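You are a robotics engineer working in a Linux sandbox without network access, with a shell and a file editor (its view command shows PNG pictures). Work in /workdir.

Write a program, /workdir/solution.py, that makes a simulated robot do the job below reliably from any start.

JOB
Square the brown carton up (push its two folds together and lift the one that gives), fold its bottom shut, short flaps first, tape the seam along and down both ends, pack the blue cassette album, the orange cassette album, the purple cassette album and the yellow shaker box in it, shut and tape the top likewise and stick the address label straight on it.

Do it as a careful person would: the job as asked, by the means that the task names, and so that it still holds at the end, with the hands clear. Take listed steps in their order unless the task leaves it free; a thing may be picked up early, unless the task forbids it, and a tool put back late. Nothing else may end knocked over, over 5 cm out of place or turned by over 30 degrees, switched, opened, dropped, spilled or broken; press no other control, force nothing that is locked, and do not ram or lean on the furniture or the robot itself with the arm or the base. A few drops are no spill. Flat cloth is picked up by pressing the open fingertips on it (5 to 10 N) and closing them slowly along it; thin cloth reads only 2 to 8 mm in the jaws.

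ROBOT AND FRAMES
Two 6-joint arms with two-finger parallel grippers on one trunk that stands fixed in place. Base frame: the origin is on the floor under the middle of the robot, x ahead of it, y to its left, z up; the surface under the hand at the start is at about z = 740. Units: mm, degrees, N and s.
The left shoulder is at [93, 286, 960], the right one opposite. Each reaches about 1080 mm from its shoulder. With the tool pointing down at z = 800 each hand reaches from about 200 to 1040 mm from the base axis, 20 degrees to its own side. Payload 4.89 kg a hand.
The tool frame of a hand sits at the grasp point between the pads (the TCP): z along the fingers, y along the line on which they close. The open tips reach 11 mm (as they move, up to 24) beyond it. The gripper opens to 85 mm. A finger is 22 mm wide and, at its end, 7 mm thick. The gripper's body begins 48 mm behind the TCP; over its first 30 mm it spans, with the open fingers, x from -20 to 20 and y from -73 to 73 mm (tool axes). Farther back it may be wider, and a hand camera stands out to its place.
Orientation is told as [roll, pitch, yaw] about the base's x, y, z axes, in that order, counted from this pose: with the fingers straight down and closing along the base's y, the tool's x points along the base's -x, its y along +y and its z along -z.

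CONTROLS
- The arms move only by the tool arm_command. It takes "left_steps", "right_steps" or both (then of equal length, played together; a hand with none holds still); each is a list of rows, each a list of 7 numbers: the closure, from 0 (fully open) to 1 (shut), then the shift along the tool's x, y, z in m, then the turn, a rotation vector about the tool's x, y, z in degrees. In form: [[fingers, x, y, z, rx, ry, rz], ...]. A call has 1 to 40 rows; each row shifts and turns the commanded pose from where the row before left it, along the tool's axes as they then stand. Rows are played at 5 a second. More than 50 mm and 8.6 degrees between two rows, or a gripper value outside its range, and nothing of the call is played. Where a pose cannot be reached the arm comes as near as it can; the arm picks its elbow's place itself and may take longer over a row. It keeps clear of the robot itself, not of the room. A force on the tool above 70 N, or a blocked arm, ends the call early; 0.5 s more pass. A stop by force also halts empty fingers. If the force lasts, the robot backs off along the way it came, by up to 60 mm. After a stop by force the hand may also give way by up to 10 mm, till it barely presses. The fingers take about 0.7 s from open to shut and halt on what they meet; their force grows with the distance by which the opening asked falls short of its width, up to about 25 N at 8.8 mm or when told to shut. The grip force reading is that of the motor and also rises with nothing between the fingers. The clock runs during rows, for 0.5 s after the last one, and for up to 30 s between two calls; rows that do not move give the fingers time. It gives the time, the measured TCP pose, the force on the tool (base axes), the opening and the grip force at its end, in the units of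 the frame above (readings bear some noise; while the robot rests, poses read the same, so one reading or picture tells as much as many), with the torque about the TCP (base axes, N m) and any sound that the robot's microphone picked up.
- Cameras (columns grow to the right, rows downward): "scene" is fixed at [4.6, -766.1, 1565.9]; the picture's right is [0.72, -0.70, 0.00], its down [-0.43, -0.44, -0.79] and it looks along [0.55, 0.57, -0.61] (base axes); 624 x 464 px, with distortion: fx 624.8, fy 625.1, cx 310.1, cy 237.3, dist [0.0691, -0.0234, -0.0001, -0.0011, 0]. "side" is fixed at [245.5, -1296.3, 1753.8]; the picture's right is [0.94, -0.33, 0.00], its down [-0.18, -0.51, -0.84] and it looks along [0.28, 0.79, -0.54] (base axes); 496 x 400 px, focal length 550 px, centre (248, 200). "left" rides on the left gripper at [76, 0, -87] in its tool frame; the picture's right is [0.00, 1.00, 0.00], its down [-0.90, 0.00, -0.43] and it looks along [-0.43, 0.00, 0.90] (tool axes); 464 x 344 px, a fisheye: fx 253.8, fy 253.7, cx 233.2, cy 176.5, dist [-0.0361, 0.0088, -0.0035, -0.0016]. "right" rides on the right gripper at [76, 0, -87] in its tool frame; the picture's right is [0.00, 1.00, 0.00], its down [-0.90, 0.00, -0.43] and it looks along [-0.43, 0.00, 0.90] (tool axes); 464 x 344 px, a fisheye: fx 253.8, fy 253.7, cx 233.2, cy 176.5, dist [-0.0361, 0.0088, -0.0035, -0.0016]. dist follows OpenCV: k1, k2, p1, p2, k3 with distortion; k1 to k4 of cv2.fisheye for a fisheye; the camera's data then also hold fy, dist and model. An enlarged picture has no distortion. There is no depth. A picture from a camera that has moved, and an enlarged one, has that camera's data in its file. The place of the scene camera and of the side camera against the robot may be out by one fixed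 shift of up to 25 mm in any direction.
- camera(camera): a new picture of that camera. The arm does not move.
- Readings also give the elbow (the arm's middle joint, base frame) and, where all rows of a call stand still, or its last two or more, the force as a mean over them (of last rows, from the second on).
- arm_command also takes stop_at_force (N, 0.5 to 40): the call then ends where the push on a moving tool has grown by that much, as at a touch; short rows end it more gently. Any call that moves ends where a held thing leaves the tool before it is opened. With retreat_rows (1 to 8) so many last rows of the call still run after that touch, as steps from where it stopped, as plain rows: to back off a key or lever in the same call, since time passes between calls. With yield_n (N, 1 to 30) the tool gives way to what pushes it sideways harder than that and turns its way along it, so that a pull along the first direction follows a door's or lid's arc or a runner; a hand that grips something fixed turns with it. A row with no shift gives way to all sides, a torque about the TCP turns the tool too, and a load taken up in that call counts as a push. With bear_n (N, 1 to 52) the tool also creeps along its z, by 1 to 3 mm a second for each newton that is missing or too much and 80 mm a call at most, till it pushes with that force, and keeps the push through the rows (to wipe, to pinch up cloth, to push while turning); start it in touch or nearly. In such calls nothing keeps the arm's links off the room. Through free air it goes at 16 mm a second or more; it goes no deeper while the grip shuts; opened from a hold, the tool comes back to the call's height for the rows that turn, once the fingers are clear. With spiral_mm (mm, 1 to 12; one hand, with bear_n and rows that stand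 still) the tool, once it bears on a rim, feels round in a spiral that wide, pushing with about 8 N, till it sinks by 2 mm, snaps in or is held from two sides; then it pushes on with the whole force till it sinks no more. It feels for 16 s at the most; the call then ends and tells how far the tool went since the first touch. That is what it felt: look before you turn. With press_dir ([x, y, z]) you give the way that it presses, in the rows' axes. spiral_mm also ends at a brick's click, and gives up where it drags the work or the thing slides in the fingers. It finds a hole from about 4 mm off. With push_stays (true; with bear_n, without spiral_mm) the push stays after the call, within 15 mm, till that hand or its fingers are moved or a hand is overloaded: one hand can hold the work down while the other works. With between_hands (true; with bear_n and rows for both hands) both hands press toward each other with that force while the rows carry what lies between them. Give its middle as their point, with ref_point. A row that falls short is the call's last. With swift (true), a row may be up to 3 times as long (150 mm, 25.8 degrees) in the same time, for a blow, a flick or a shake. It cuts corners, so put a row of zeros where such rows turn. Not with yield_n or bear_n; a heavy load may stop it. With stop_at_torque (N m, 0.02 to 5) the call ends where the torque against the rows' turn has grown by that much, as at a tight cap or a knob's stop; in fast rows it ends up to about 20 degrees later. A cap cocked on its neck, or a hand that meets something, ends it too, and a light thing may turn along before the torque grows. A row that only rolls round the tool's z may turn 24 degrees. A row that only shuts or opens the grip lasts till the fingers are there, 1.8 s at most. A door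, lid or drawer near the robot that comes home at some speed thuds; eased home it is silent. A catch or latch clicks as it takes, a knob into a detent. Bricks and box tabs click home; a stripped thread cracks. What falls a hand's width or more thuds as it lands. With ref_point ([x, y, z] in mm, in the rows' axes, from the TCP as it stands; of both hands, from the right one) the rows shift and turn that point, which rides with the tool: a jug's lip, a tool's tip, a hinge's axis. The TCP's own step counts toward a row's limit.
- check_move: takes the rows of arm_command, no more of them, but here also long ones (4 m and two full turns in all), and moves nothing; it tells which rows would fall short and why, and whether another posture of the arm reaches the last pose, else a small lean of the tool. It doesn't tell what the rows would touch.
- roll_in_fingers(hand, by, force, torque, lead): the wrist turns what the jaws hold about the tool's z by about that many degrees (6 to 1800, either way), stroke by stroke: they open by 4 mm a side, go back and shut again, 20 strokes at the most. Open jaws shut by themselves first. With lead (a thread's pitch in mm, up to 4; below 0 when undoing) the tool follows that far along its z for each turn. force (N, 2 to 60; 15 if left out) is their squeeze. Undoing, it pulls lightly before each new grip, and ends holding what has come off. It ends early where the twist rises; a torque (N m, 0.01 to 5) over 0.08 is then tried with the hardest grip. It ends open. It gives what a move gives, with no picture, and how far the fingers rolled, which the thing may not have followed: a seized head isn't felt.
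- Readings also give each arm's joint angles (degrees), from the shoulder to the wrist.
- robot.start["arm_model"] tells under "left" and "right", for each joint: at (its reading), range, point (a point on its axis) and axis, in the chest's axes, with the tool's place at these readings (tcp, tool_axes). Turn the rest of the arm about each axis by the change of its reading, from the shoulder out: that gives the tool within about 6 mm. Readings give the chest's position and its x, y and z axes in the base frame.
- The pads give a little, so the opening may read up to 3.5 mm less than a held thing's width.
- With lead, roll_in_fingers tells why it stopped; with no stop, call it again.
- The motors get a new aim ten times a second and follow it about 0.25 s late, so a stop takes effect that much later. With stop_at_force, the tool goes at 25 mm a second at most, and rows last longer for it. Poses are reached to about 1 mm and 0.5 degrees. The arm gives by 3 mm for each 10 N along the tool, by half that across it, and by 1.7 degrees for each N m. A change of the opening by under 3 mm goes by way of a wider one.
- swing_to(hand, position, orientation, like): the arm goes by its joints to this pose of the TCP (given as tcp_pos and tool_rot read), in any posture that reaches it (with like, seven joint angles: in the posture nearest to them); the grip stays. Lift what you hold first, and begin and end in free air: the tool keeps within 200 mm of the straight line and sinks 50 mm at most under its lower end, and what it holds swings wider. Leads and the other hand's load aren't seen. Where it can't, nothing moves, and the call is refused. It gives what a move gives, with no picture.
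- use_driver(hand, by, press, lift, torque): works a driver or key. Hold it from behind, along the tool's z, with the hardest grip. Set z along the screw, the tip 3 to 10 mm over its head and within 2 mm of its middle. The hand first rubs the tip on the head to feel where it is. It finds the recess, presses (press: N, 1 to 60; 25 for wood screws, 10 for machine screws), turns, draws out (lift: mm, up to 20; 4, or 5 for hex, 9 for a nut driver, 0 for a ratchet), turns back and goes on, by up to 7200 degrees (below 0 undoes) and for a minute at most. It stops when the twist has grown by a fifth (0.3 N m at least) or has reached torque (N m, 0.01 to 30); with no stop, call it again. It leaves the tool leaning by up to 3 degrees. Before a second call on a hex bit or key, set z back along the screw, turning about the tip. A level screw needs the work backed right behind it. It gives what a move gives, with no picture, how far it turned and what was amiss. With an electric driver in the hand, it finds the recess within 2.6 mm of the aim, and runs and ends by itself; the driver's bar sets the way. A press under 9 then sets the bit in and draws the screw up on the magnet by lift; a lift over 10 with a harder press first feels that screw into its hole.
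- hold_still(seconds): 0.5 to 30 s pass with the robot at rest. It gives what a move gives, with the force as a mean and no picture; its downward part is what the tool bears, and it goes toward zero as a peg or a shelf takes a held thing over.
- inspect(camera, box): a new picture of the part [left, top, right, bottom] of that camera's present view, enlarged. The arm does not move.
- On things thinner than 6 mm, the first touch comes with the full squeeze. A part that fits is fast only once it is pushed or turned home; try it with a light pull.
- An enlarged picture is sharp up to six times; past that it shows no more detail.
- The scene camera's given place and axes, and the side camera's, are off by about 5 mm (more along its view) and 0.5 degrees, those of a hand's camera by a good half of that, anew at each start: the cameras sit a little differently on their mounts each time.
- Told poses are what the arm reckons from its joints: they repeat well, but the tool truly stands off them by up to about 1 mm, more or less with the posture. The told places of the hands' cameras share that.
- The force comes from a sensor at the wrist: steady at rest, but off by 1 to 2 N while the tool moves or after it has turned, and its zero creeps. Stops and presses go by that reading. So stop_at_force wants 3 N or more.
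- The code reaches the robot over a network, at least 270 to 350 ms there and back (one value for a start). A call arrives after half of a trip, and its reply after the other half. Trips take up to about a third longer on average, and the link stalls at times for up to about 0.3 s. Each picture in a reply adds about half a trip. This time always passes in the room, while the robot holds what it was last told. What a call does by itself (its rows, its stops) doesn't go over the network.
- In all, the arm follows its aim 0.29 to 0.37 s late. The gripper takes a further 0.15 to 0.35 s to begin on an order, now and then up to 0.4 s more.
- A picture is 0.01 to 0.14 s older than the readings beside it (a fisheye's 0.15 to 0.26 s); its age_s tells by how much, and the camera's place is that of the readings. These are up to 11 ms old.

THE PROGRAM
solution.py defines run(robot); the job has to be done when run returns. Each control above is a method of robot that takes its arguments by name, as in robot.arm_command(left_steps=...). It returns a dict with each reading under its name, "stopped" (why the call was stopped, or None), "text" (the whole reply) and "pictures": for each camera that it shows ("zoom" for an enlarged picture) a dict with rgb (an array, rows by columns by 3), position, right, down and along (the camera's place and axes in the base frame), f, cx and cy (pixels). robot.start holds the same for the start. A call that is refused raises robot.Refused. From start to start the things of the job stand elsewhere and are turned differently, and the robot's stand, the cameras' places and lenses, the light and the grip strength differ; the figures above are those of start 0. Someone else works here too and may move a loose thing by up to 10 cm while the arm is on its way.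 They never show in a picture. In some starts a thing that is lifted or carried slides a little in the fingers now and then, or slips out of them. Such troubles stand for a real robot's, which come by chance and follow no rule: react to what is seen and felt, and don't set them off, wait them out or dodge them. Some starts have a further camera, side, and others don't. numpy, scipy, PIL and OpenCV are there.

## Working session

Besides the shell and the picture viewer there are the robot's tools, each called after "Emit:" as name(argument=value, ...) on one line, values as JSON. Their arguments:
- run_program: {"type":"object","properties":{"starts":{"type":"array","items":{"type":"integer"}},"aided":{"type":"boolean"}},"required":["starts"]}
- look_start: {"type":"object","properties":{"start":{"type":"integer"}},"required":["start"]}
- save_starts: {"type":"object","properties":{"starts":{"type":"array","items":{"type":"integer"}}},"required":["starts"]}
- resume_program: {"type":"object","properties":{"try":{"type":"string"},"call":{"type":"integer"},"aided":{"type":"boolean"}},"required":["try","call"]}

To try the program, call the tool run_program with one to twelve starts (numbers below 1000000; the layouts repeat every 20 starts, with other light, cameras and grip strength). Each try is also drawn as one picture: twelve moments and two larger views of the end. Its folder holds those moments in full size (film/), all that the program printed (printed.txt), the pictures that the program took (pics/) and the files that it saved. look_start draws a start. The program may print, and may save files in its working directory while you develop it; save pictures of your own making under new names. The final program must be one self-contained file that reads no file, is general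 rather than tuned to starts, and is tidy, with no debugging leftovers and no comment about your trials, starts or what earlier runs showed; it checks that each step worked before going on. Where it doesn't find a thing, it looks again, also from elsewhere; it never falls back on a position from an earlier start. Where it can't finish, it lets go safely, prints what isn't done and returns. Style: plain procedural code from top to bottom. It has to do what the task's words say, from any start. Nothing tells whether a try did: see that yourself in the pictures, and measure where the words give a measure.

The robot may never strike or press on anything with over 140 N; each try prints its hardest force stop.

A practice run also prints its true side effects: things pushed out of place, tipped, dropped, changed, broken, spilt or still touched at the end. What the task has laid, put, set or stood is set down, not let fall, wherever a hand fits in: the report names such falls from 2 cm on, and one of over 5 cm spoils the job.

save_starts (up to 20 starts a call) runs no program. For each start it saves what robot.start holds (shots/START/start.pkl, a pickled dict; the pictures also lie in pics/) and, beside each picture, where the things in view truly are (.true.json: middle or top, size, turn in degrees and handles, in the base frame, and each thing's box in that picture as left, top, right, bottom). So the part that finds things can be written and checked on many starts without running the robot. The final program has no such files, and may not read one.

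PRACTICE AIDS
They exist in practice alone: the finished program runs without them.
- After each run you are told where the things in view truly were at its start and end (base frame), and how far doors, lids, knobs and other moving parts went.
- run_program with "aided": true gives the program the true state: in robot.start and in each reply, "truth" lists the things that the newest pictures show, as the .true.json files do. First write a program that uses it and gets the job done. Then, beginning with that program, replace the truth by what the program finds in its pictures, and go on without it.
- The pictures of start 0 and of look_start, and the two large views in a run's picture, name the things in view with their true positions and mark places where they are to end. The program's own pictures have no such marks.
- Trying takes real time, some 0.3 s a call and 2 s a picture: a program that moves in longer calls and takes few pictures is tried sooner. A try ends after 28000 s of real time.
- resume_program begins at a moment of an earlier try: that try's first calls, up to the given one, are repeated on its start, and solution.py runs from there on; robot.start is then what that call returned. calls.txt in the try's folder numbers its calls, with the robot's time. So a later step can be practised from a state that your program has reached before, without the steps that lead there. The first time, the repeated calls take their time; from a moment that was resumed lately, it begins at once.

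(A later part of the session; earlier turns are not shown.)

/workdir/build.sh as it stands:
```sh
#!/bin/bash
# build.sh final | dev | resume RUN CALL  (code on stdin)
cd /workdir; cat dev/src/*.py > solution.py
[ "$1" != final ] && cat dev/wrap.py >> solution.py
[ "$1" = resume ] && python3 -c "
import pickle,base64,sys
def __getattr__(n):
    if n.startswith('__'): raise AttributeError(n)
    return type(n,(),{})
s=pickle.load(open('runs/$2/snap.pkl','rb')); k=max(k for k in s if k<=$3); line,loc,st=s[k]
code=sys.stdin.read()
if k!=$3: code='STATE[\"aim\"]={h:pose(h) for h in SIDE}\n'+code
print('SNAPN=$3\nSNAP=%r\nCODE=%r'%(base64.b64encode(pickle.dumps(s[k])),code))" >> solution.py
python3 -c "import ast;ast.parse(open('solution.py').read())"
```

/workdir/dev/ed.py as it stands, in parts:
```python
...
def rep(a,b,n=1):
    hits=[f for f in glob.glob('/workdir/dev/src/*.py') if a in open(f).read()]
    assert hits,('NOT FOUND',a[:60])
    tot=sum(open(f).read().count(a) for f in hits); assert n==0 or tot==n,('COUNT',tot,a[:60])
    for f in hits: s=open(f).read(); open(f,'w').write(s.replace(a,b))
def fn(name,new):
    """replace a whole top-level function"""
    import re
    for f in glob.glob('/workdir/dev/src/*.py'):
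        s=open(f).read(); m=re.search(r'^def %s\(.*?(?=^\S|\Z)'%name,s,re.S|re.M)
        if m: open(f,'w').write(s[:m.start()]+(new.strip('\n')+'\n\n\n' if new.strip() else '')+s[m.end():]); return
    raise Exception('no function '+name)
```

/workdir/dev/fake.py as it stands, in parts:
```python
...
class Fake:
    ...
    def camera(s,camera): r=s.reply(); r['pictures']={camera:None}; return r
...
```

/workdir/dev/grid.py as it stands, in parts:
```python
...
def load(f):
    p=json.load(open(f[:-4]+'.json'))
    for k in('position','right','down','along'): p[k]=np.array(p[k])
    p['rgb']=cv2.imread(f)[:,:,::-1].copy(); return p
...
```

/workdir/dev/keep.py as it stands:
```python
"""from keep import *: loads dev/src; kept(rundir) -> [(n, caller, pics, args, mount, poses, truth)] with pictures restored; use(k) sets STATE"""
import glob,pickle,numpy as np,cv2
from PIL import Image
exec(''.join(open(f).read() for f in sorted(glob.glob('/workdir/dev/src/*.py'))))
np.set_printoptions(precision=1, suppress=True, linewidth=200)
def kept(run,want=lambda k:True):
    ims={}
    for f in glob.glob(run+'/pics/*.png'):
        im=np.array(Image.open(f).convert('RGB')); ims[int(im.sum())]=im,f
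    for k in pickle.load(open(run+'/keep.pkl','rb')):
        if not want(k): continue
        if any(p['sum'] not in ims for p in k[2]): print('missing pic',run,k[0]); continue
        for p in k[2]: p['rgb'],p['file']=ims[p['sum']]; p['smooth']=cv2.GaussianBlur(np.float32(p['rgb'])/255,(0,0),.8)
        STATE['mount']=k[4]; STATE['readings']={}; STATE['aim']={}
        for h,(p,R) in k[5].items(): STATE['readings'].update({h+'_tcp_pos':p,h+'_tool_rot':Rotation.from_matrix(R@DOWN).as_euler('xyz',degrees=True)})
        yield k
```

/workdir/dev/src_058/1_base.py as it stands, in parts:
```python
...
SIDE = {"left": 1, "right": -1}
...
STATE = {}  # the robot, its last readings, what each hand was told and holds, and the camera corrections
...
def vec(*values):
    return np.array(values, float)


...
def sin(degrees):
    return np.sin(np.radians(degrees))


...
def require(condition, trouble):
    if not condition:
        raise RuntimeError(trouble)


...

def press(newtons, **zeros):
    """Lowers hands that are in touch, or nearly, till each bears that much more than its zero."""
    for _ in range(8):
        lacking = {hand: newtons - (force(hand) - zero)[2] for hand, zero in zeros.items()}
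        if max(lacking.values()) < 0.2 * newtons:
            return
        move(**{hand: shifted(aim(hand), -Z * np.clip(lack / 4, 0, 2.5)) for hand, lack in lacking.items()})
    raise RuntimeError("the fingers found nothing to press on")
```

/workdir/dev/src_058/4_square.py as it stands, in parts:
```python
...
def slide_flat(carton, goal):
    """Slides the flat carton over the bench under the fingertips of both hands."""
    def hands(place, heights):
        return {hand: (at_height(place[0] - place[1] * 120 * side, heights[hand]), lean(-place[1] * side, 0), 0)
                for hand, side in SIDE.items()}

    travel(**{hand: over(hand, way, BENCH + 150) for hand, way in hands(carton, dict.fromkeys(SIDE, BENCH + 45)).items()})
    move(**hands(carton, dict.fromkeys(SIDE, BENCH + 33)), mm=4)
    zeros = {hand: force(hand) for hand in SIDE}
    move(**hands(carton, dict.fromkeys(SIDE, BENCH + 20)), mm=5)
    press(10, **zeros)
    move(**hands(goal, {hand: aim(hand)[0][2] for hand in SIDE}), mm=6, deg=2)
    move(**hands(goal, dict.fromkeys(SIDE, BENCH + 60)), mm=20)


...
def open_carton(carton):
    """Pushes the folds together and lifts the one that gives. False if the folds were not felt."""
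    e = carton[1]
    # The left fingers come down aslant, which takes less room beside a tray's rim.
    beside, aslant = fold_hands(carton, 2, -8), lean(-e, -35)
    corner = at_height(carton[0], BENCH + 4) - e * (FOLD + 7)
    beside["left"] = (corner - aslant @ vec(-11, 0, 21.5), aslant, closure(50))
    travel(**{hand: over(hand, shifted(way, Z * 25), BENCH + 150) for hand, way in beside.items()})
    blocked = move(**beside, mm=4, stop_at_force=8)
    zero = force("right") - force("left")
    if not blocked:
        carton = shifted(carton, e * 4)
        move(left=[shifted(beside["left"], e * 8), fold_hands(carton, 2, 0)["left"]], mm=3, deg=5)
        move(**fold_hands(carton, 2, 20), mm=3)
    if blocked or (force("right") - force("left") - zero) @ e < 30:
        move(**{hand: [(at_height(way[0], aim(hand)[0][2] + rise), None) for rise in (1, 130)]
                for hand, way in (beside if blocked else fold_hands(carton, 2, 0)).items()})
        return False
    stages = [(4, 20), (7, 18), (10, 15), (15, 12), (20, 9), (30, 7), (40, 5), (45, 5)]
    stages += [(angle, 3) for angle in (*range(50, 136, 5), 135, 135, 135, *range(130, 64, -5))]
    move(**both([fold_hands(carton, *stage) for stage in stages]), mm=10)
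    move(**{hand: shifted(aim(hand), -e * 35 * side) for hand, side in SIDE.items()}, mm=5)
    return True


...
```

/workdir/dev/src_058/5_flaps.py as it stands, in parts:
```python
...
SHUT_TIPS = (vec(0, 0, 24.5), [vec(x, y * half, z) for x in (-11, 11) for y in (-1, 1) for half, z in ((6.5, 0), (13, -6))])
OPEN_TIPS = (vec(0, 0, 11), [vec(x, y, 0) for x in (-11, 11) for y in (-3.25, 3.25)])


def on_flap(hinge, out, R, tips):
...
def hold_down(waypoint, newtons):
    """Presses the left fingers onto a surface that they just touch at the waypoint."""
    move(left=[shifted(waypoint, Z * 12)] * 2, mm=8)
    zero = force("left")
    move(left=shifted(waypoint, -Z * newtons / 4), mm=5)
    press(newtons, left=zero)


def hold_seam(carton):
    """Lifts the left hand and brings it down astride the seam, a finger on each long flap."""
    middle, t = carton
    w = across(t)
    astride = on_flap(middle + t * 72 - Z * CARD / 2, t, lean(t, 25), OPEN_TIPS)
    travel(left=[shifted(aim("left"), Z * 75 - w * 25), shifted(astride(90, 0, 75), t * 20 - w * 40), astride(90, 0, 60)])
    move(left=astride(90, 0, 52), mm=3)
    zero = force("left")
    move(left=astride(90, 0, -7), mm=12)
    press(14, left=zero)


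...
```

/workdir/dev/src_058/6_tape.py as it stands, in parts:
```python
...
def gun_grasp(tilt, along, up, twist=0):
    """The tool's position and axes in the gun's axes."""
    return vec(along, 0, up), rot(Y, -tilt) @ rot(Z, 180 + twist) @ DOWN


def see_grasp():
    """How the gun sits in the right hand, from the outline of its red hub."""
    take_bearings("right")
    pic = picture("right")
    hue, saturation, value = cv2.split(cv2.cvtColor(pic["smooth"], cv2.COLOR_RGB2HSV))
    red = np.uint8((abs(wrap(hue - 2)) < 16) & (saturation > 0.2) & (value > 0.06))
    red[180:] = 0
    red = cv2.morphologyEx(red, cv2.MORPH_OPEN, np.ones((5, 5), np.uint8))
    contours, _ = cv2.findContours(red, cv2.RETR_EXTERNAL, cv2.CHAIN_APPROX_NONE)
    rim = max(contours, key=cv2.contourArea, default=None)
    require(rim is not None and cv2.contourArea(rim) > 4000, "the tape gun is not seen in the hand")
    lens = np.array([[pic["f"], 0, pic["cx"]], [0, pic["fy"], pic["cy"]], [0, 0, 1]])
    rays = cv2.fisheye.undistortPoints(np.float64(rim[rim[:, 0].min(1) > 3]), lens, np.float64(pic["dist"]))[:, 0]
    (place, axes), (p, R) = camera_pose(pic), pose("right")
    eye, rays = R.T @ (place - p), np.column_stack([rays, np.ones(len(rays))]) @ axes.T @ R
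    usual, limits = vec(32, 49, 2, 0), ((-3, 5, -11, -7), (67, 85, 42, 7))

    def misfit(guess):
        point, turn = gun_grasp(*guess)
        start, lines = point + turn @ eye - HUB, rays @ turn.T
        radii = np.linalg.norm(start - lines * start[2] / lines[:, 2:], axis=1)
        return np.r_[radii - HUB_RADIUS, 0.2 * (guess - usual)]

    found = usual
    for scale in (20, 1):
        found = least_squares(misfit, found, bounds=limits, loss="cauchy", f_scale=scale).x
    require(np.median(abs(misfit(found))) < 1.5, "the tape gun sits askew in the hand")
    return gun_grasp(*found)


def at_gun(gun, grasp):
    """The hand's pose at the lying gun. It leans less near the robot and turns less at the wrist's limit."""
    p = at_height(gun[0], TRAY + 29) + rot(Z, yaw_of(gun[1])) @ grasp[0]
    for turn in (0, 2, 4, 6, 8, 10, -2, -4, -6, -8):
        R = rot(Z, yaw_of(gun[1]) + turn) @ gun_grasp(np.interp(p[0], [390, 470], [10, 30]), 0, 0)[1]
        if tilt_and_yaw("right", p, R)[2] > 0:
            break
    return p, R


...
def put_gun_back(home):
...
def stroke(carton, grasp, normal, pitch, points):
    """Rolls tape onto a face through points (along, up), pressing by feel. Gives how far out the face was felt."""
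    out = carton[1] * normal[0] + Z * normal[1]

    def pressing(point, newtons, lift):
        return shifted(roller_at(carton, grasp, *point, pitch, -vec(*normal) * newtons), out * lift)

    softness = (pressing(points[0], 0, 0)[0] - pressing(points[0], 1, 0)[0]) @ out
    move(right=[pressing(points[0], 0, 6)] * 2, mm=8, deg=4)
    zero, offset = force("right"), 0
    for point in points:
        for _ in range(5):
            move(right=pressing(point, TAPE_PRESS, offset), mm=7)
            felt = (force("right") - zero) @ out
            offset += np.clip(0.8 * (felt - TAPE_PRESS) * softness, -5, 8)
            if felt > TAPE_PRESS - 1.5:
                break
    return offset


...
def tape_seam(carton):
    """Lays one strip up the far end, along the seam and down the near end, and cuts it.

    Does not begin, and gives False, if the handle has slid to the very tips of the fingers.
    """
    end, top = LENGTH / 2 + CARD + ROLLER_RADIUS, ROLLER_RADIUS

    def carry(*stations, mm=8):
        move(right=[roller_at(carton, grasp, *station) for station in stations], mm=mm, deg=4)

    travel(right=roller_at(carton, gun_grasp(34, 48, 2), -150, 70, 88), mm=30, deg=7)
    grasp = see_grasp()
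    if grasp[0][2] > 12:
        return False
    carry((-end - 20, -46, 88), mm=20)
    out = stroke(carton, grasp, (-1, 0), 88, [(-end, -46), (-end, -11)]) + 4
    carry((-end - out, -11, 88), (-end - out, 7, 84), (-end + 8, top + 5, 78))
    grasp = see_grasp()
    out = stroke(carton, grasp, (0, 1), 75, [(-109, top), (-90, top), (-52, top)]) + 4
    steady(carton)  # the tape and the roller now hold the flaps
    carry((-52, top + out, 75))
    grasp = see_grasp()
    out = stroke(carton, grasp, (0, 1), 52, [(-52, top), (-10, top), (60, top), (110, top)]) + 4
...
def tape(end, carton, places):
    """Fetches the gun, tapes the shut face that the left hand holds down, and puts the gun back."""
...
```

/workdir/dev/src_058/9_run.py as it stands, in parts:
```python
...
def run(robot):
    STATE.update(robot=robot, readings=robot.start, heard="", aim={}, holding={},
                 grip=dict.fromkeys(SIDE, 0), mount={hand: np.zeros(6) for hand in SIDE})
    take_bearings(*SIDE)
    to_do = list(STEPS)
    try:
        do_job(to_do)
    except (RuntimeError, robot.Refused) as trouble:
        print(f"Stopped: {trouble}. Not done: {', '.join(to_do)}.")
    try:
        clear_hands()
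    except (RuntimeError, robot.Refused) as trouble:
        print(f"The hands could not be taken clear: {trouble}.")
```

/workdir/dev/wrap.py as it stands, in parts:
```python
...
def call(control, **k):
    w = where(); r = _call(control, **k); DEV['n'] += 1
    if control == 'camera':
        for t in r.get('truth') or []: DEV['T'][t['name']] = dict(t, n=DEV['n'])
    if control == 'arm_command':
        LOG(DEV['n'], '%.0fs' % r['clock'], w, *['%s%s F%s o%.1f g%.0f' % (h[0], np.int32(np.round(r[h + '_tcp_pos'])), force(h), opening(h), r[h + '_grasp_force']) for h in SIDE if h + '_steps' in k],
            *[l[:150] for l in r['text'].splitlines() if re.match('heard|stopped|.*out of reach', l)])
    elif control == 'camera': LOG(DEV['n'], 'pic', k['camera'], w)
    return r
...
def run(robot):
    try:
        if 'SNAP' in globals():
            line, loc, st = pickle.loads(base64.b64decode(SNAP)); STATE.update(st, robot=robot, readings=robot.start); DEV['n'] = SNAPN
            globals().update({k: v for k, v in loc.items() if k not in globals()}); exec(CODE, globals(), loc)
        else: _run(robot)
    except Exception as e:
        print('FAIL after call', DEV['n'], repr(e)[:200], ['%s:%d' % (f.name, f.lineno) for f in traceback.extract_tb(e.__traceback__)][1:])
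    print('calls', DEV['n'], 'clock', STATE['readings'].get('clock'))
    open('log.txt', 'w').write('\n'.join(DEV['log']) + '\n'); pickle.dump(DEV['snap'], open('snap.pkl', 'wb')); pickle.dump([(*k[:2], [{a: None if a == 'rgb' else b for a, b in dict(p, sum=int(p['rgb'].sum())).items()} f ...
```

Emit:
resume_program(try="058_start61", call=95, aided=true)

```text
start 61: the program ran to its end; ended at 259 s after 2 calls; force stops 0; side effects: to gun is still touched; to carton back bottom is still touched; to carton front bottom is still touched; picture: runs/060_start61/film.png
truly, at the start (base frame, mm): brown carton middle [501.0, -4.0, 742.0], turned -105.0 degrees; blue cassette album middle [499.0, 251.0, 780.0], turned -78.0 degrees; brown carton inside top [460.0, 7.0, 821.0], turned -105.0 degrees; orange cassette album middle [571.0, 269.0, 780.0], turned -76.0 degrees; purple cassette album middle [642.0, 287.0, 780.0], turned -74.0 degrees; yellow shaker box middle [426.0, 222.0, 778.0], turned -72.0 degrees; address label middle [420.0, -386.0, 819.0], turned -93.0 degrees; brown carton back top flap middle [544.0, -177.0, 751.0], turned to 0.0 degrees (shut 90.0, open 0.0); brown carton back wall middle [460.0, -153.0, 751.0], turned to 178.0 degrees (shut 90.0, open 0.0); red patch plug middle [738.0, 429.0, 751.0], turned -90.0 degrees; red patch plug middle [738.0, 469.0, 751.0], turned -90.0 degrees; green patch plug middle [738.0, 511.0, 751.0], turned -90.0 degrees; brown carton front top flap middle [585.0, -27.0, 742.0], turned to 0.0 degrees (shut 90.0, open 0.0); brown carton back bottom flap middle [375.0, -130.0, 751.0], turned to 0.0 degrees (shut 90.0, open 0.0); brown carton right bottom flap middle [369.0, -168.0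, 744.0], turned to -0.0 degrees (shut 90.0, open 0.0); green patch plug middle [738.0, 551.0, 751.0], turned -90.0 degrees
truly, at the end (base frame, mm): brown carton middle [506.0, -71.0, 866.0], turned -27.0 degrees; blue cassette album middle [499.0, 251.0, 780.0], turned -78.0 degrees; brown carton inside top [543.0, 0.0, 909.0], turned -27.0 degrees; orange cassette album middle [571.0, 269.0, 780.0], turned -76.0 degrees; purple cassette album middle [642.0, 287.0, 780.0], turned -74.0 degrees; yellow shaker box middle [426.0, 222.0, 778.0], turned -72.0 degrees; address label middle [420.0, -386.0, 819.0], turned -93.0 degrees; brown carton left bottom flap middle [475.0, 34.0, 911.0], turned to 89.7 degrees (shut 90.0, open 0.0); brown carton left wall middle [441.0, 53.0, 866.0], turned to 88.6 degrees (shut 90.0, open 0.0); brown carton front bottom flap middle [524.0, -36.0, 915.0], turned to 90.0 degrees (shut 90.0, open 0.0); brown carton back bottom flap middle [564.0, 33.0, 915.0], turned to 88.9 degrees (shut 90.0, open 0.0); red tape gun middle [755.0, -53.0, 1133.0], turned 59.0 degrees; brown carton back wall middle [582.0, 68.0, 866.0], turned to 91.4 degrees (shut 90.0, open 0.0); brown carton right bottom flap middle [613.0, -36.0, 911.0], turned to 89.7 degrees (shut 90.0, open 0.0); brown carton left top flap middle [441.0, 53.0, 783.0], turned to 0.2 degrees (shut 90.0, open 0.0); brown carton front top flap middle [507.0, -70.0, 779.0], turned to 2.0 degrees (shut 90.0, open 0.0)
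truly, parts that move: brown carton back top flap turns from 90 (shut) to 0 (open) degrees: 0 at the start, 0 to 7.1 on the way, 1.5 at the end; brown carton back wall turns from 90 (shut) to 0 (open) degrees: 178 at the start, 59.8 to 178 on the way, 91.4 at the end; brown carton front top flap turns from 90 (shut) to 0 (open) degrees: 0 at the start, 0 to 2.9 on the way, 2 at the end; brown carton back bottom flap turns from 90 (shut) to 0 (open) degrees: 0 at the start, -0.2 to 90.2 on the way, 88.9 at the end; brown carton right bottom flap turns from 90 (shut) to 0 (open) degrees: -0 at the start, -0.4 to 90 on the way, 89.7 at the end; brown carton left wall turns from 90 (shut) to 0 (open) degrees: 2 at the start, 2 to 120.2 on the way, 88.6 at the end; brown carton left bottom flap turns from 90 (shut) to 0 (open) degrees: 0 at the start, -0.7 to 90.2 on the way, 89.7 at the end; brown carton left top flap turns from 90 (shut) to 0 (open) degrees: 0 at the start, 0 to 0.2 on the way, 0.2 at the end
[{'name': 'red tape gun', 'centre': [755.0, -53.0, 1133.0], 'size': [307.0, 125.0, 58.0], 'yaw': 59.0, 'tilt': 123, 'foot_top_z': [986.0, 1280.0], 'handles': [[714.0, -88.0, 1211.0]]}]
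[{'name': 'red tape gun', 'centre': [755.0, -53.0, 1133.0], 'size': [307.0, 125.0, 58.0], 'yaw': 59.0, 'tilt': 123, 'foot_top_z': [986.0, 1280.0], 'handles': [[714.0, -88.0, 1211.0]]}]
 true u 30.1 w 22.3 tau 66.4
calls 95 clock 257.6
```

```bash
cd /workdir; cat dev/ed.py; cat > /tmp/a.py <<'E'
import sys,inspect; sys.path.insert(0,'dev')
import keep
from keep import *
src=open('dev/src/6_tape.py').read(); src=src[src.index('def see_grasp'):src.index('def at_gun')]
old=src.replace('require(np.median','(np.median').replace('return gun_grasp(*found)','return np.r_[found,np.median(abs(misfit(found)))*10,cv2.contourArea(rim)]')
new=old.replace('see_grasp','see2').replace('((-3, 5, -11, -7), (67, 85, 42, 7))','((-10, -20, -11, -10), (88, 85, 42, 10))')
G=vars(keep); exec(old,G); exec(new,G)
for r in sorted(glob.glob('runs/05[128]_*')+glob.glob('runs/046*')):
  for k in kept(r,lambda k:k[1]=='grasp'):
    G['picture']=lambda h:k[2][0]
    a,b=G['see_grasp'](),G['see2']()
    if abs(a-b)[:3].max()>1 or b[2]>8 or b[0]>48 or b[4]>6: print(r,k[0],a,b)
E
python3 /tmp/a.py
```

```text
import glob
def rep(a,b,n=1):
    hits=[f for f in glob.glob('/workdir/dev/src/*.py') if a in open(f).read()]
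    assert hits,('NOT FOUND',a[:60])
    tot=sum(open(f).read().count(a) for f in hits); assert n==0 or tot==n,('COUNT',tot,a[:60])
    for f in hits: s=open(f).read(); open(f,'w').write(s.replace(a,b))
def fn(name,new):
    """replace a whole top-level function"""
    import re
    for f in glob.glob('/workdir/dev/src/*.py'):
        s=open(f).read(); m=re.search(r'^def %s\(.*?(?=^\S|\Z)'%name,s,re.S|re.M)
        if m: open(f,'w').write(s[:m.start()]+(new.strip('\n')+'\n\n\n' if new.strip() else '')+s[m.end():]); return
    raise Exception('no function '+name)
runs/046_start6 96 [   34.4    49.4    32.7    -0.1     2.2 11439. ] [   34.4    49.4    32.7    -0.1     2.2 11439. ]
runs/046_start6 106 [   35.1    46.1    29.5    -0.3     1.9 11241. ] [   35.1    46.1    29.5    -0.3     1.9 11241. ]
runs/046_start6 117 [   34.9    46.3    30.1    -0.6     1.9 11249.5] [   34.9    46.3    30.1    -0.6     1.9 11249.5]
runs/046_start6 124 [   35.4    45.1    31.      0.1     2.  10978. ] [   35.4    45.1    31.      0.1     2.  10978. ]
runs/046_start6 145 [  38.9   37.6   40.7    1.4    3.5 8767. ] [  38.9   37.6   40.7    1.4    3.5 8767. ]
runs/052_start47 284 [  48.2   44.2    3.2    0.1    1.7 9814. ] [  48.2   44.2    3.2    0.1    1.7 9814. ]
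runs/058_start74 264 [   29.9    46.2    30.1    -0.1     2.1 12341. ] [   29.9    46.2    30.1    -0.1     2.1 12341. ]
runs/058_start74 267 [   29.5    44.4    31.1    -0.2     1.5 12343.5] [   29.5    44.4    31.1    -0.2     1.5 12343.5]
runs/058_start74 315 [  48.1   37.3    2.6   -0.9    1.8 8589. ] [  48.1   37.3    2.6   -0.9    1.8 8589. ]
```

```bash
cd /workdir; python3 - <<'E'
s=open('/tmp/a.py').read(); s=s[:s.index('for r in')]
s+='''
import grid
k=list(kept('runs/058_start61'))[-1]
p=grid.load('runs/058_start61/pics/123_right.png'); p.update(hand='right',axes=np.column_stack([p['right'],p['down'],p['along']]),smooth=cv2.GaussianBlur(np.float32(p['rgb'])/255,(0,0),.8))
q=k[2][0]; P,R=k[5]['right']; R2=p['axes']@q['axes'].T@R; P2=p['position']+R2@R.T@(P-q['position'])
G['pose']=lambda h:(P2,R2); G['picture']=lambda h:p
print(G['see_grasp'](),G['see2']())
'''
exec(s)
E
```

```text
[  -3.    31.8  -11.     7.    29.7 4769. ] [ -10.    23.3  -11.     8.4   25.2 4769. ]
```

```bash
cd /workdir; python3 - <<'E'
import sys; sys.path.insert(0,'dev')
from ed import *
rep('''    usual, limits = vec(32, 49, 2, 0), ((-3, 5, -11, -7), (67, 85, 42, 7))
''','''    usual, swung, limits = vec(32, 49, 2, 0), vec(68, 30, 20, 0), ((-3, -20, -11, -7), (88, 85, 42, 7))
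''')
rep('''    found = usual
    for scale in (20, 1):
        found = least_squares(misfit, found, bounds=limits, loss="cauchy", f_scale=scale).x
    require(np.median(abs(misfit(found))) < 1.5, "the tape gun sits askew in the hand")
    return gun_grasp(*found)
''','''    def refine(guess, scale):
        return least_squares(misfit, guess, bounds=limits, loss="cauchy", f_scale=scale)

    found = min((refine(refine(start, 20).x, 1) for start in (usual, swung)), key=lambda result: result.cost).x
    require(np.median(abs(misfit(found))) < 1.5, "the tape gun sits askew in the hand")
    return gun_grasp(*found)
''')
rep('cv2.contourArea(rim) > 4000','cv2.contourArea(rim) > 1500')
E
cat > /tmp/a.py <<'E'
import sys,inspect; sys.path.insert(0,'dev')
import keep
from keep import *
def get(d,name):
    src=open(d+'/6_tape.py').read(); src=src[src.index('def see_grasp'):src.index('def at_gun')]
    return src.replace('require(np.median','(np.median').replace('return gun_grasp(*found)','return np.r_[found,np.median(abs(misfit(found)))*10,cv2.contourArea(rim)]').replace('see_grasp',name)
G=vars(keep); exec(get('dev/src_058','see1'),G); exec(get('dev/src','see2'),G); n=0
for r in sorted(glob.glob('runs/05[128]_*')+glob.glob('runs/046*')):
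  for k in kept(r,lambda k:k[1]=='grasp'):
    G['picture']=lambda h:k[2][0]
    a,b=G['see1'](),G['see2'](); n+=1
    if abs(a-b)[:3].max()>1 or b[4]>6: print(r,k[0],a,b)
import grid
k=list(kept('runs/058_start61'))[-1]
p=grid.load('runs/058_start61/pics/123_right.png'); p.update(hand='right',axes=np.column_stack([p['right'],p['down'],p['along']]),smooth=cv2.GaussianBlur(np.float32(p['rgb'])/255,(0,0),.8))
q=k[2][0]; P,R=k[5]['right']; R2=p['axes']@q['axes'].T@R; P2=p['position']+R2@R.T@(P-q['position'])
G['pose']=lambda h:(P2,R2); G['picture']=lambda h:p
print(n,G['see1'](),G['see2']())
E
python3 /tmp/a.py
```

```text
352 [  -3.    31.8  -11.     7.    29.7 4769. ] [  67.6   28.2   22.4   -0.4    3.5 4769. ]
```

```bash
cd /workdir; python3 - <<'E'
import sys; sys.path.insert(0,'dev')
from ed import *
fn('force','''def tare(*hands):
    STATE["zero"].update({hand: vec(*STATE["readings"][hand + "_force"]) for hand in hands})


def force(hand):
    """The force on a hand since it was last tared."""
    return vec(*STATE["readings"][hand + "_force"]) - STATE["zero"][hand]
''')
rep('''def press(newtons, **zeros):
    """Lowers hands that are in touch, or nearly, till each bears that much more than its zero."""''','''def press(newtons, *hands):
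    """Lowers tared hands that are in touch, or nearly, till each bears that force."""''')
rep('''newtons - (force(hand) - zero)[2] for hand, zero in zeros.items()}
        if max(lacking.values()) < 0.2 * newtons:''','''newtons - force(hand)[2] for hand in hands}
        if max(lacking.values()) < 0.2 * newtons:''')
rep('''    zeros = {hand: force(hand) for hand in SIDE}
''','''    tare(*SIDE)
''')
rep('press(10, **zeros)','press(10, *SIDE)')
rep('''    zero = force("right") - force("left")
''','''    tare(*SIDE)
''',2)
rep('(force("right") - force("left") - zero)','(force("right") - force("left"))',2)
rep('''    zero = force("left")
''','''    tare("left")
''',2)
rep('press(newtons, left=zero)','press(newtons, "left")')
rep('press(14, left=zero)','press(SEAM_PRESS, "left")')
rep('''    zero, offset = force("right"), 0
''','''    tare("right")
    offset = 0
''')
rep('(force("right") - zero) @ out','force("right") @ out')
rep('''for y in (-3.25, 3.25)])
''','''for y in (-3.25, 3.25)])
SEAM_PRESS = 16.0  # holds the long flaps level
''')
rep('heard="", aim={}, holding={},','heard="", aim={}, holding={}, zero={},')
rep('''    Does not begin, and gives False, if the handle has slid to the very tips of the fingers.''','''    Does not begin, and gives False, if the handle has slid to the fingertips or swung far round.''')
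rep('''    if grasp[0][2] > 12:
        return False
''','''    if grasp[0][2] > 12 or grasp[1][0, 2] > sin(52):
        return False
    press(SEAM_PRESS, "left")  # a stop of the right hand also slackens the left
''')
E
sed -i "s/np.int32(np.round(r\[h + '_tcp_pos'\])), force(h)/np.int32(np.round(r[h + '_tcp_pos'])), vec(*r[h + '_force'])/; s/STATE.update(st, robot=robot/STATE['zero'] = {h: vec(0, 0, 1) for h in SIDE}; STATE.update(st, robot=robot/" dev/wrap.py
cat > /tmp/r.txt <<'E'
print(tape_seam(carton)); put_gun_back(home); STATE['robot'].camera(camera='scene'); tape('bottom',carton,places)
E
./build.sh resume 058_start61 95 < /tmp/r.txt
```

```text
(no output)
```

Emit:
resume_program(try="058_start61", call=95, aided=true)

```text
start 61: the program ran to its end; ended at 614 s after 162 calls; force stops 0; side effects: none; picture: runs/061_start61/film.png
truly, at the start (base frame, mm): brown carton middle [501.0, -4.0, 742.0], turned -105.0 degrees; blue cassette album middle [499.0, 251.0, 780.0], turned -78.0 degrees; brown carton inside top [460.0, 7.0, 821.0], turned -105.0 degrees; orange cassette album middle [571.0, 269.0, 780.0], turned -76.0 degrees; purple cassette album middle [642.0, 287.0, 780.0], turned -74.0 degrees; yellow shaker box middle [426.0, 222.0, 778.0], turned -72.0 degrees; address label middle [420.0, -386.0, 819.0], turned -93.0 degrees; brown carton back top flap middle [544.0, -177.0, 751.0], turned to 0.0 degrees (shut 90.0, open 0.0); brown carton back wall middle [460.0, -153.0, 751.0], turned to 178.0 degrees (shut 90.0, open 0.0); red patch plug middle [738.0, 429.0, 751.0], turned -90.0 degrees; red patch plug middle [738.0, 469.0, 751.0], turned -90.0 degrees; green patch plug middle [738.0, 511.0, 751.0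], turned -90.0 degrees; brown carton front top flap middle [585.0, -27.0, 742.0], turned to 0.0 degrees (shut 90.0, open 0.0); brown carton back bottom flap middle [375.0, -130.0, 751.0], turned to 0.0 degrees (shut 90.0, open 0.0); brown carton right bottom flap middle [369.0, -168.0, 744.0], turned to -0.0 degrees (shut 90.0, open 0.0); green patch plug middle [738.0, 551.0, 751.0], turned -90.0 degrees
truly, at the end (base frame, mm): brown carton middle [609.0, -114.0, 866.0], turned -3.0 degrees; blue cassette album middle [499.0, 251.0, 780.0], turned -78.0 degrees; brown carton inside top [614.0, -35.0, 909.0], turned -3.0 degrees; orange cassette album middle [571.0, 269.0, 780.0], turned -76.0 degrees; purple cassette album middle [642.0, 287.0, 780.0], turned -74.0 degrees; yellow shaker box middle [426.0, 222.0, 778.0], turned -72.0 degrees; address label middle [420.0, -386.0, 819.0], turned -93.0 degrees; brown carton back bottom flap middle [612.0, 5.0, 915.0], turned to 90.0 degrees (shut 90.0, open 0.0); brown carton front bottom flap middle [611.0, -75.0, 915.0], turned to 89.6 degrees (shut 90.0, open 0.0); brown carton left bottom flap middle [534.0, -30.0, 911.0], turned to 89.7 degrees (shut 90.0, open 0.0); brown carton right bottom flap middle [689.0, -41.0, 911.0], turned to 89.7 degrees (shut 90.0, open 0.0); brown carton back wall middle [614.0, 44.0, 866.0], turned to 88.5 degrees (shut 90.0, open 0.0); brown carton right wall middle [728.0, -42.0, 866.0], turned to 91.5 degrees (shut 90.0, open 0.0); brown carton left wall middle [495.0, -28.0, 866.0], turned to 91.5 degrees (shut 90.0, open 0.0); brown carton back top flap middle [614.0, 44.0, 779.0], turned to 0.4 degrees (shut 90.0, open 0.0); label feeder middle [446.0, -388.0, 781.0],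 turned -93.0 degrees
truly, parts that move: brown carton back top flap turns from 90 (shut) to 0 (open) degrees: 0 at the start, -2.5 to 2.6 on the way, 0.4 at the end; brown carton back wall turns from 90 (shut) to 0 (open) degrees: 178 at the start, 88.5 to 178 on the way, 88.5 at the end; brown carton front top flap turns from 90 (shut) to 0 (open) degrees: 0 at the start, 0 to 2 on the way, 1 at the end; brown carton back bottom flap turns from 90 (shut) to 0 (open) degrees: 0 at the start, 0 to 90.3 on the way, 90 at the end; brown carton right bottom flap turns from 90 (shut) to 0 (open) degrees: -0 at the start, -0 to 90 on the way, 89.7 at the end; brown carton left bottom flap turns from 90 (shut) to 0 (open) degrees: 89.7 at the start, 89.5 to 90 on the way, 89.7 at the end; brown carton left wall turns from 90 (shut) to 0 (open) degrees: 88.6 at the start, 88.6 to 91.5 on the way, 91.5 at the end; brown carton front bottom flap turns from 90 (shut) to 0 (open) degrees: 90 at the start, 84.7 to 90 on the way, 89.6 at the end
False
calls 256 clock 613.5
```

```bash
cd /workdir; grep -v " pic " runs/061_start61/log.txt | sed -e 's/<tape:[0-9]*//; s/<tape_seam:/</; s/ (right hand): the force on the tool.*//; s/ (left hand): the held thing.*/ LEFT/' | cut -c1-125
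```

```text
== after call 95 line 1 ['tape_seam:1019']
96 259s tape_seam:1019 r[ 714  -91 1175] F[-0.7  0.8 -8.7] o21.8 g28
   GRASP [26.3  0.  25.7] tau 66.9 true u 30.4 w 22.0 tau 66.7
98 269s put_gun_back:958 r[ 442 -542  989] F[ 0.2  0.  -4. ] o21.8 g28
99 271s put_gun_back:958 r[ 443 -542  838] F[ 0.1 -0.1  0. ] o21.8 g29
   GRASP [36.3  0.  34.5] tau 34.6 true u 37.7 w 30.8 tau 34.8
101 275s put_gun_back:960 r[ 433 -542  805] F[-0.3  0.  -2.6] o21.8 g29 stopped in row 8
102 276s let_go:264<put_gun_back:961 r[ 434 -542  805] F[-0.3  0.1 -0.6] o55.5 g0
103 279s put_gun_back:962 r[ 436 -541 1008] F[ 0.3 -0.5 -0.8] o55.5 g0
104 284s find:538<grasp_gun:940 r[ 397 -593  988] F[-0.7  0.7 -0.3] o85.1 g0
   LOC tape gun ok [ 391.6 -538.9] -4.3 s0.70 q1.00  
107 292s grasp_gun:942 r[ 442 -543  825] F[-0.4  0.2 -0.1] o55.1 g0
   IS_STILL_THERE True
109 296s grasp_gun:943 r[ 441 -543  775] F[0.  0.2 0. ] o55.1 g0
110 298s take:254<grasp_gun:944 r[ 441 -543  775] F[ 0.6  0.  -0.1] o21.8 g28
111 300s lift_gun:952 r[ 441 -543  835] F[ 0.3  0.1 -5. ] o21.8 g29
112 303s lift_gun:953 r[ 441 -543 1055] F[ 0.2 -0.2 -5.3] o21.8 g29
113 311s tape_seam:1019 r[ 715  -91 1174] F[-0.3  0.8 -8.4] o21.8 g29
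   GRASP [42.7  0.   1.6] tau 38.6 true u 44.0 w -1.1 tau 38.2
115 313s press:285<1023 l[483  33 933] F[-0.5 -2.9 12.4] o87.3 g4
116 314s press:285<1023 l[483  32 932] F[-0.6 -2.7 12.9] o87.3 g4
117 315s press:285<1023 l[483  32 931] F[-0.7 -3.1 13.4] o87.3 g4
118 316s press:285<1023 l[483  32 930] F[-0.9 -2.8 13.9] o87.3 g4
119 319s carry:1017<1024 r[ 715  -92 1064] F[-0.3  0.8 -8.1] o21.8 g29
120 320s stroke:986<1025 r[ 702  -84 1064] F[-0.3  0.9 -9.3] o21.8 g29
121 322s stroke:991<1025 r[ 680  -73 1067] F[ 0.7  0.3 -8.7] o21.8 g29
122 323s stroke:991<1025 r[ 676  -71 1067] F[ 2.5 -1.2 -8.4] o21.8 g29
123 324s stroke:991<1025 r[ 672  -70 1067] F[ 5.3 -1.3 -8.2] o21.8 g29 heard: rip
124 327s stroke:991<1025 r[ 670  -68 1101] F[ 4.5 -1.9 -9.5] o22.6 g28 heard: rip
125 330s carry:1017<1026 r[ 659  -62 1130] F[-0.2  0.6 -8.9] o21.8 g29
   GRASP [42.8  0.   0.4] tau 39.5 true u 43.4 w -1.5 tau 38.3
127 332s stroke:986<1028 r[ 640  -50 1130] F[-1.1  0.5 -8.5] o21.8 g29
128 333s stroke:991<1028 r[ 638  -50 1122] F[-0.6  1.1 -8.5] o21.8 g28
129 335s stroke:991<1028 r[ 638  -49 1119] F[-1.   0.5 -8. ] o21.8 g28
130 336s stroke:991<1028 r[ 638  -50 1118] F[-0.8  1.3 -8.4] o21.8 g28
131 337s stroke:991<1028 r[ 638  -49 1115] F[-1.   0.6 -8.5] o21.8 g29
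132 338s stroke:991<1028 r[ 638  -49 1113] F[-0.8  0.4 -8.4] o21.8 g29
133 340s stroke:991<1028 r[ 623  -42 1112] F[ 6.9 -2.4 -4.8] o22.9 g29 heard: rip
134 341s stroke:991<1028 r[ 623  -42 1112] F[ 6.6 -2.3 -3.4] o22.9 g29
135 342s stroke:991<1028 r[ 623  -43 1112] F[ 5.5 -1.2 -2. ] o22.9 g29
136 344s stroke:991<1028 r[ 587  -24 1115] F[1.3 0.3 4.7] o26.3 g28
137 346s steady:1005<1029 l[475  37 935] F[ 1.1 -4.5  1.5] o84.7 g0 heard: rip stopped in row 3 LEFT
138 350s steady:1005<1029 l[584  48 958] F[ 1.2 -2.7  0. ] o84.7 g0
139 352s hold_down:814<steady:1006 l[584  49 943] F[ 1.4 -2.8  0. ] o84.7 g0
140 354s hold_down:816<steady:1006 l[584  49 931] F[-0.9 -3.4 13.4] o85.5 g1
141 355s press:285<hold_down:817 l[585  49 931] F[-0.8 -3.1 16.3] o85.5 g1
142 356s carry:1017<1030 r[ 588  -25 1124] F[-1.   0.7 -8.8] o21.8 g28
   GRASP [43.5  0.   1.7] tau 35.3 true u 43.7 w -0.8 tau 34.5
144 360s stroke:986<1032 r[ 521   10 1108] F[-0.9  0.5 -8.7] o21.8 g29
145 362s stroke:991<1032 r[ 515   12 1097] F[-1.2  1.9 -3.3] o21.8 g29 heard: rip
146 363s stroke:991<1032 r[ 515   12 1097] F[-0.9  1.3 -1.2] o21.8 g29
147 365s stroke:991<1032 r[ 477   32 1096] F[ 0.5  1.  -2.7] o21.8 g29 heard: rip
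148 369s stroke:991<1032 r[ 416   64 1096] F[ 0.8 -0.2 -1.6] o21.8 g30 heard: rip, rip
149 371s stroke:991<1032 r[ 371   87 1095] F[ 0.  -0.2 -1.8] o21.8 g28 heard: rip
150 375s carry:1017<1033 r[ 319  114 1069] F[-0.8  1.  -8.6] o21.8 g29
   GRASP [43.2  0.   1.3] tau 35.5 true u 43.7 w -0.7 tau 35.0
152 377s stroke:986<1035 r[ 313  117 1058] F[-13.7   8.9  12.5] o22.6 g29 heard: rip
153 378s stroke:991<1035 r[ 329  108 1064] F[-14.3   7.9   6. ] o21.8 g28
154 380s stroke:991<1035 r[ 333  106 1064] F[-14.6   7.6   7.2] o21.8 g29
155 381s stroke:991<1035 r[ 337  104 1065] F[-15.4   8.2   7.8] o21.8 g29
156 382s stroke:991<1035 r[ 342  101 1064] F[-14.5   8.3   7.8] o21.8 g28
157 383s stroke:991<1035 r[ 347  100 1064] F[-14.5   8.7   7.2] o22.6 g29
158 385s stroke:991<1035 r[ 356   95 1040] F[-5.7  2.5 -8.9] o22.6 g29
159 386s stroke:991<1035 r[ 359   93 1040] F[-6.2  3.1 -9.1] o22.9 g29
160 387s stroke:991<1035 r[ 364   91 1040] F[-6.3  3.1 -8.5] o23.7 g29
161 388s stroke:991<1035 r[ 368   89 1041] F[-6.6  3.7 -8.6] o24.4 g28
162 390s stroke:991<1035 r[ 372   87 1042] F[-9.2  6.1 -5.5] o24.8 g29 heard: snap
163 391s stroke:991<1035 r[ 377   84 1026] F[-1.8  0.7 -9.5] o22.9 g29 stopped in row 3 LEFT
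164 392s stroke:991<1035 r[ 378   84 1025] F[-2.8  1.1 -7.9] o22.9 g28
165 394s stroke:991<1035 r[ 383   82 1025] F[-3.   1.1 -8.9] o22.9 g28
166 395s stroke:991<1035 r[ 387   79 1025] F[-2.3  0.9 -9.1] o22.9 g29
167 396s stroke:991<1035 r[ 391   77 1025] F[-3.2  1.  -9.2] o22.9 g28
168 397s stroke:991<1035 r[ 396   75 1025] F[-3.3  0.5 -9.4] o22.9 g29
169 399s carry:1017<1040 r[ 409   68 1034] F[-3.5  2.1 -5.9] o22.6 g29
170 400s carry:1017<1040 r[ 417   64 1039] F[-3.8  2.1 -6.3] o22.6 g29
171 402s carry:1017<1040 r[ 425   60 1044] F[-4.2  1.4 -6.8] o22.6 g29
172 403s carry:1017<1040 r[ 433   55 1049] F[-5.3  1.5 -5.8] o22.6 g29
173 405s carry:1017<1040 r[ 441   50 1053] F[-4.1  1.3 -5.4] o22.6 g29
174 406s carry:1017<1040 r[ 450   46 1057] F[-5.   2.7 -4. ] o21.8 g29
175 409s carry:1017<1043 r[ 366   89 1157] F[-0.6  0.8 -9.4] o21.8 g29
176 416s tape_seam:1044 l[ 518  402 1089] F[ 1.3 -4.7  0.4] o84.7 g0
177 425s put_gun_back:958 r[ 440 -542 1065] F[ 0.2  0.4 -4.6] o21.8 g28
178 428s put_gun_back:958 r[ 438 -542  836] F[ 0.5  0.  -3.8] o21.8 g29
   GRASP [51.3  0.   5. ] tau 13.1 true u 51.8 w 3.3 tau 13.0
180 432s put_gun_back:960 r[ 444 -543  774] F[ 0.4 -0.3 -3.2] o21.8 g29 stopped in row 14
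181 434s let_go:264<put_gun_back:961 r[ 444 -543  775] F[ 0.2 -0.3  0.4] o54.8 g0
182 436s put_gun_back:962 r[ 443 -542  978] F[ 0.3  0.  -0.3] o54.8 g0
183 442s is_taped:1064 l[ 468  148 1001] F[ 1.8 -6.8  1.2] o84.7 g0 r[ 644 -161 1001] F[-0.3  1.1  0.4] o85.1 g0
   LOC shut bottom NONE [592.5  -9.8] 158.9 s0.19 q0.30 err [-17.5  25.7] -17.1 bb90 bt-0 bw88 fb90 ft1 lb90 lt0 lw92 rb90 rw
   IS_TAPED False
187 450s tape:1089 r[ 522 -401 1089] F[-0.6  1.4 -2.7] o85.1 g0
188 454s find:538<find_carton:561 l[ 580   41 1084] F[ 1.  -6.4  1.2] o84.7 g0
   LOC shut bottom ok [611.8 -34.4] 176.4 s0.79 q0.84 err [1.8 1.1] 0.4 bb90 bt-0 bw88 fb90 lb90 lt0 lw92 rb90 rw92
191 459s find:538<find_carton:561 l[ 637   13 1084] F[ 0.9 -6.7  1.2] o84.7 g0
   LOC shut bottom ok [612.3 -34.6] 176.2 s0.90 q0.84 err [2.3 0.9] 0.2 bb90 bt-0 bw88 fb90 lb90 lw92 rb90 rw92
194 466s hold_seam:825 l[536 -29 991] F[ 0.9 -4.6  1.7] o84.7 g0
195 468s hold_seam:826 l[535 -29 983] F[ 1.  -4.9  1.7] o84.7 g0
196 470s hold_seam:828 l[536 -30 931] F[ 0.6 -3.6 16.1] o85.5 g2
197 475s find:538<grasp_gun:940 r[ 387 -591  988] F[-0.1  0.1 -0.4] o85.1 g0
   LOC tape gun ok [ 395.  -539.6] -4.6 s0.64 q1.00  
200 483s grasp_gun:942 r[ 445 -544  825] F[-0.2  0.2  0. ] o55.1 g0
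   IS_STILL_THERE True
202 487s grasp_gun:943 r[ 445 -544  776] F[0.5 0.2 0.1] o55.1 g0
203 489s take:254<grasp_gun:944 r[ 445 -544  775] F[ 0.5 -1.1 -0.2] o21.8 g29
204 491s lift_gun:952 r[ 445 -544  835] F[ 0.6  0.1 -4.7] o21.8 g29
205 494s lift_gun:953 r[ 446 -545 1055] F[ 0.3 -0.5 -4.6] o21.8 g29
206 503s tape_seam:1019 r[ 792  -50 1173] F[-0.8  0.8 -8.6] o21.8 g29
   GRASP [43.5  0.   0.5] tau 39.9 true u 45.0 w -1.5 tau 39.0
208 505s carry:1017<1024 r[ 792  -47 1064] F[-1.5  1.9 -7.2] o21.8 g29
209 507s stroke:986<1025 r[ 778  -46 1064] F[-0.5  1.5 -8.2] o21.8 g29
210 509s stroke:991<1025 r[ 755  -45 1067] F[ 5.4  0.8 -8.6] o21.8 g29 heard: rip
211 511s stroke:991<1025 r[ 752  -45 1102] F[ 4.8  0.6 -8.8] o22.6 g29 heard: rip
212 512s stroke:991<1025 r[ 749  -44 1103] F[ 6.9  2.  -8.5] o22.6 g29
213 515s carry:1017<1026 r[ 730  -42 1130] F[-0.4  0.8 -8.8] o21.8 g29
   GRASP [42.5  0.   0.4] tau 40.2 true u 43.6 w -2.3 tau 40.0
215 518s stroke:986<1028 r[ 706  -42 1130] F[-0.6  1.2 -8.8] o21.8 g29
216 519s stroke:991<1028 r[ 704  -41 1122] F[-0.3  0.8 -6.5] o21.8 g28 heard: rip
217 520s stroke:991<1028 r[ 704  -41 1122] F[-1.4  1.2 -2.6] o21.8 g28
218 522s stroke:991<1028 r[ 686  -40 1121] F[0.5 1.  0. ] o21.8 g29
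219 524s stroke:991<1028 r[ 648  -38 1121] F[ 0.6  1.  -1.5] o21.8 g28 heard: rip
220 529s steady:1005<1029 l[616  28 957] F[ 1.3 -3.1  0.8] o84.7 g0 heard: rip
221 531s hold_down:814<steady:1006 l[616  28 943] F[ 1.1 -3.1  0.9] o84.7 g0
222 533s hold_down:816<steady:1006 l[616  28 931] F[ 0.1 -3.2 11.2] o85.5 g2
223 534s press:285<hold_down:817 l[616  28 931] F[-1.  -3.  16.7] o85.5 g2
224 535s press:285<hold_down:817 l[616  28 931] F[-1.6 -2.9 19.5] o85.5 g1
225 536s carry:1017<1030 r[ 649  -38 1127] F[-0.5  1.6 -8.7] o21.8 g29
   GRASP [43.1  0.   0.1] tau 40.4 true u 43.8 w -2.4 tau 39.7
227 540s stroke:986<1032 r[ 573  -32 1108] F[-0.8  0.9 -9.3] o21.8 g29
228 542s stroke:991<1032 r[ 566  -32 1097] F[-0.7  0.8 -5.1] o21.8 g29
229 543s stroke:991<1032 r[ 567  -32 1096] F[-1.4  1.  -1.3] o21.8 g29
230 545s stroke:991<1032 r[ 525  -29 1096] F[-0.1  0.3 -3.7] o21.8 g29 heard: rip
231 548s stroke:991<1032 r[ 456  -24 1095] F[ 0.4  0.7 -2.1] o21.8 g29 heard: rip, rip
232 551s stroke:991<1032 r[ 405  -21 1095] F[ 0.8  0.1 -1.7] o21.8 g29 heard: rip, rip
233 554s carry:1017<1033 r[ 347  -17 1069] F[-0.6  0.2 -9.2] o21.8 g29
   GRASP [43.2  0.   0.3] tau 40.5 true u 44.1 w -1.8 tau 39.8
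235 556s stroke:986<1035 r[ 345  -17 1049] F[-0.9  0.4 -9.4] o21.8 g29
236 558s stroke:991<1035 r[ 361  -17 1057] F[-9.6  1.6 -9. ] o23.3 g29 heard: rip
237 560s stroke:991<1035 r[ 359  -17 1040] F[-7.1  0.3 -8.3] o23.3 g29 heard: rip
238 561s stroke:991<1035 r[ 360  -18 1023] F[-8.5  0.7 -8.7] o23.3 g29 heard: rip
239 563s carry:1017<1040 r[ 372  -18 1031] F[-1.7  0.8 -9.6] o23.3 g29
240 564s carry:1017<1040 r[ 380  -19 1037] F[-4.4  1.7 -9.6] o23.3 g29 heard: snap
241 567s carry:1017<1043 r[ 400  -21 1156] F[-0.3  0.6 -9.3] o21.8 g28
242 573s tape_seam:1044 l[ 519  400 1091] F[ 0.3 -4.8  0.8] o84.7 g0
243 582s put_gun_back:958 r[ 439 -517 1068] F[ 0.6 -0.2 -4. ] o21.8 g28
244 586s put_gun_back:958 r[ 442 -541  834] F[ 0.3  0.  -4.3] o21.8 g29
   GRASP [39.3  0.   0.3] tau 41.0 true u 41.2 w -2.2 tau 40.7
246 590s put_gun_back:960 r[ 433 -542  776] F[-0.5 -0.4  0.1] o21.8 g29 stopped in row 14
247 592s let_go:264<put_gun_back:961 r[ 433 -542  776] F[-0.1  0.  -0.2] o54.8 g0
248 594s put_gun_back:962 r[ 431 -541  973] F[-0.1 -0.1 -0.4] o54.8 g0
249 600s is_taped:1064 l[ 470   72 1001] F[ 1.4 -7.6  1.4] o84.7 g0 r[ 754 -140  999] F[-1.3  1.3 -0.3] o85.1 g0
   LOC shut bottom ok [611.5 -34.1] 177.0 s0.54 q0.88 err [-0.   0.9] -0.0 bb90 bt0 bw88 fb90 lb90 lt0 lw92 rb90 rt1 rw92
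   IS_TAPED True
253 608s tape:1089 r[ 520 -400 1090] F[-1.4  1.3 -2.8] o85.1 g0
254 612s find:538<find_carton:561 l[ 615   20 1084] F[ 0.7 -6.9  1.3] o84.7 g0
   LOC shut bottom ok [612.9 -34.1] 176.5 s0.82 q0.81 err [1.4 0.9] -0.5 bb90 bt0 bw88 fb90 lb90 lw92 rb90 rw92
```

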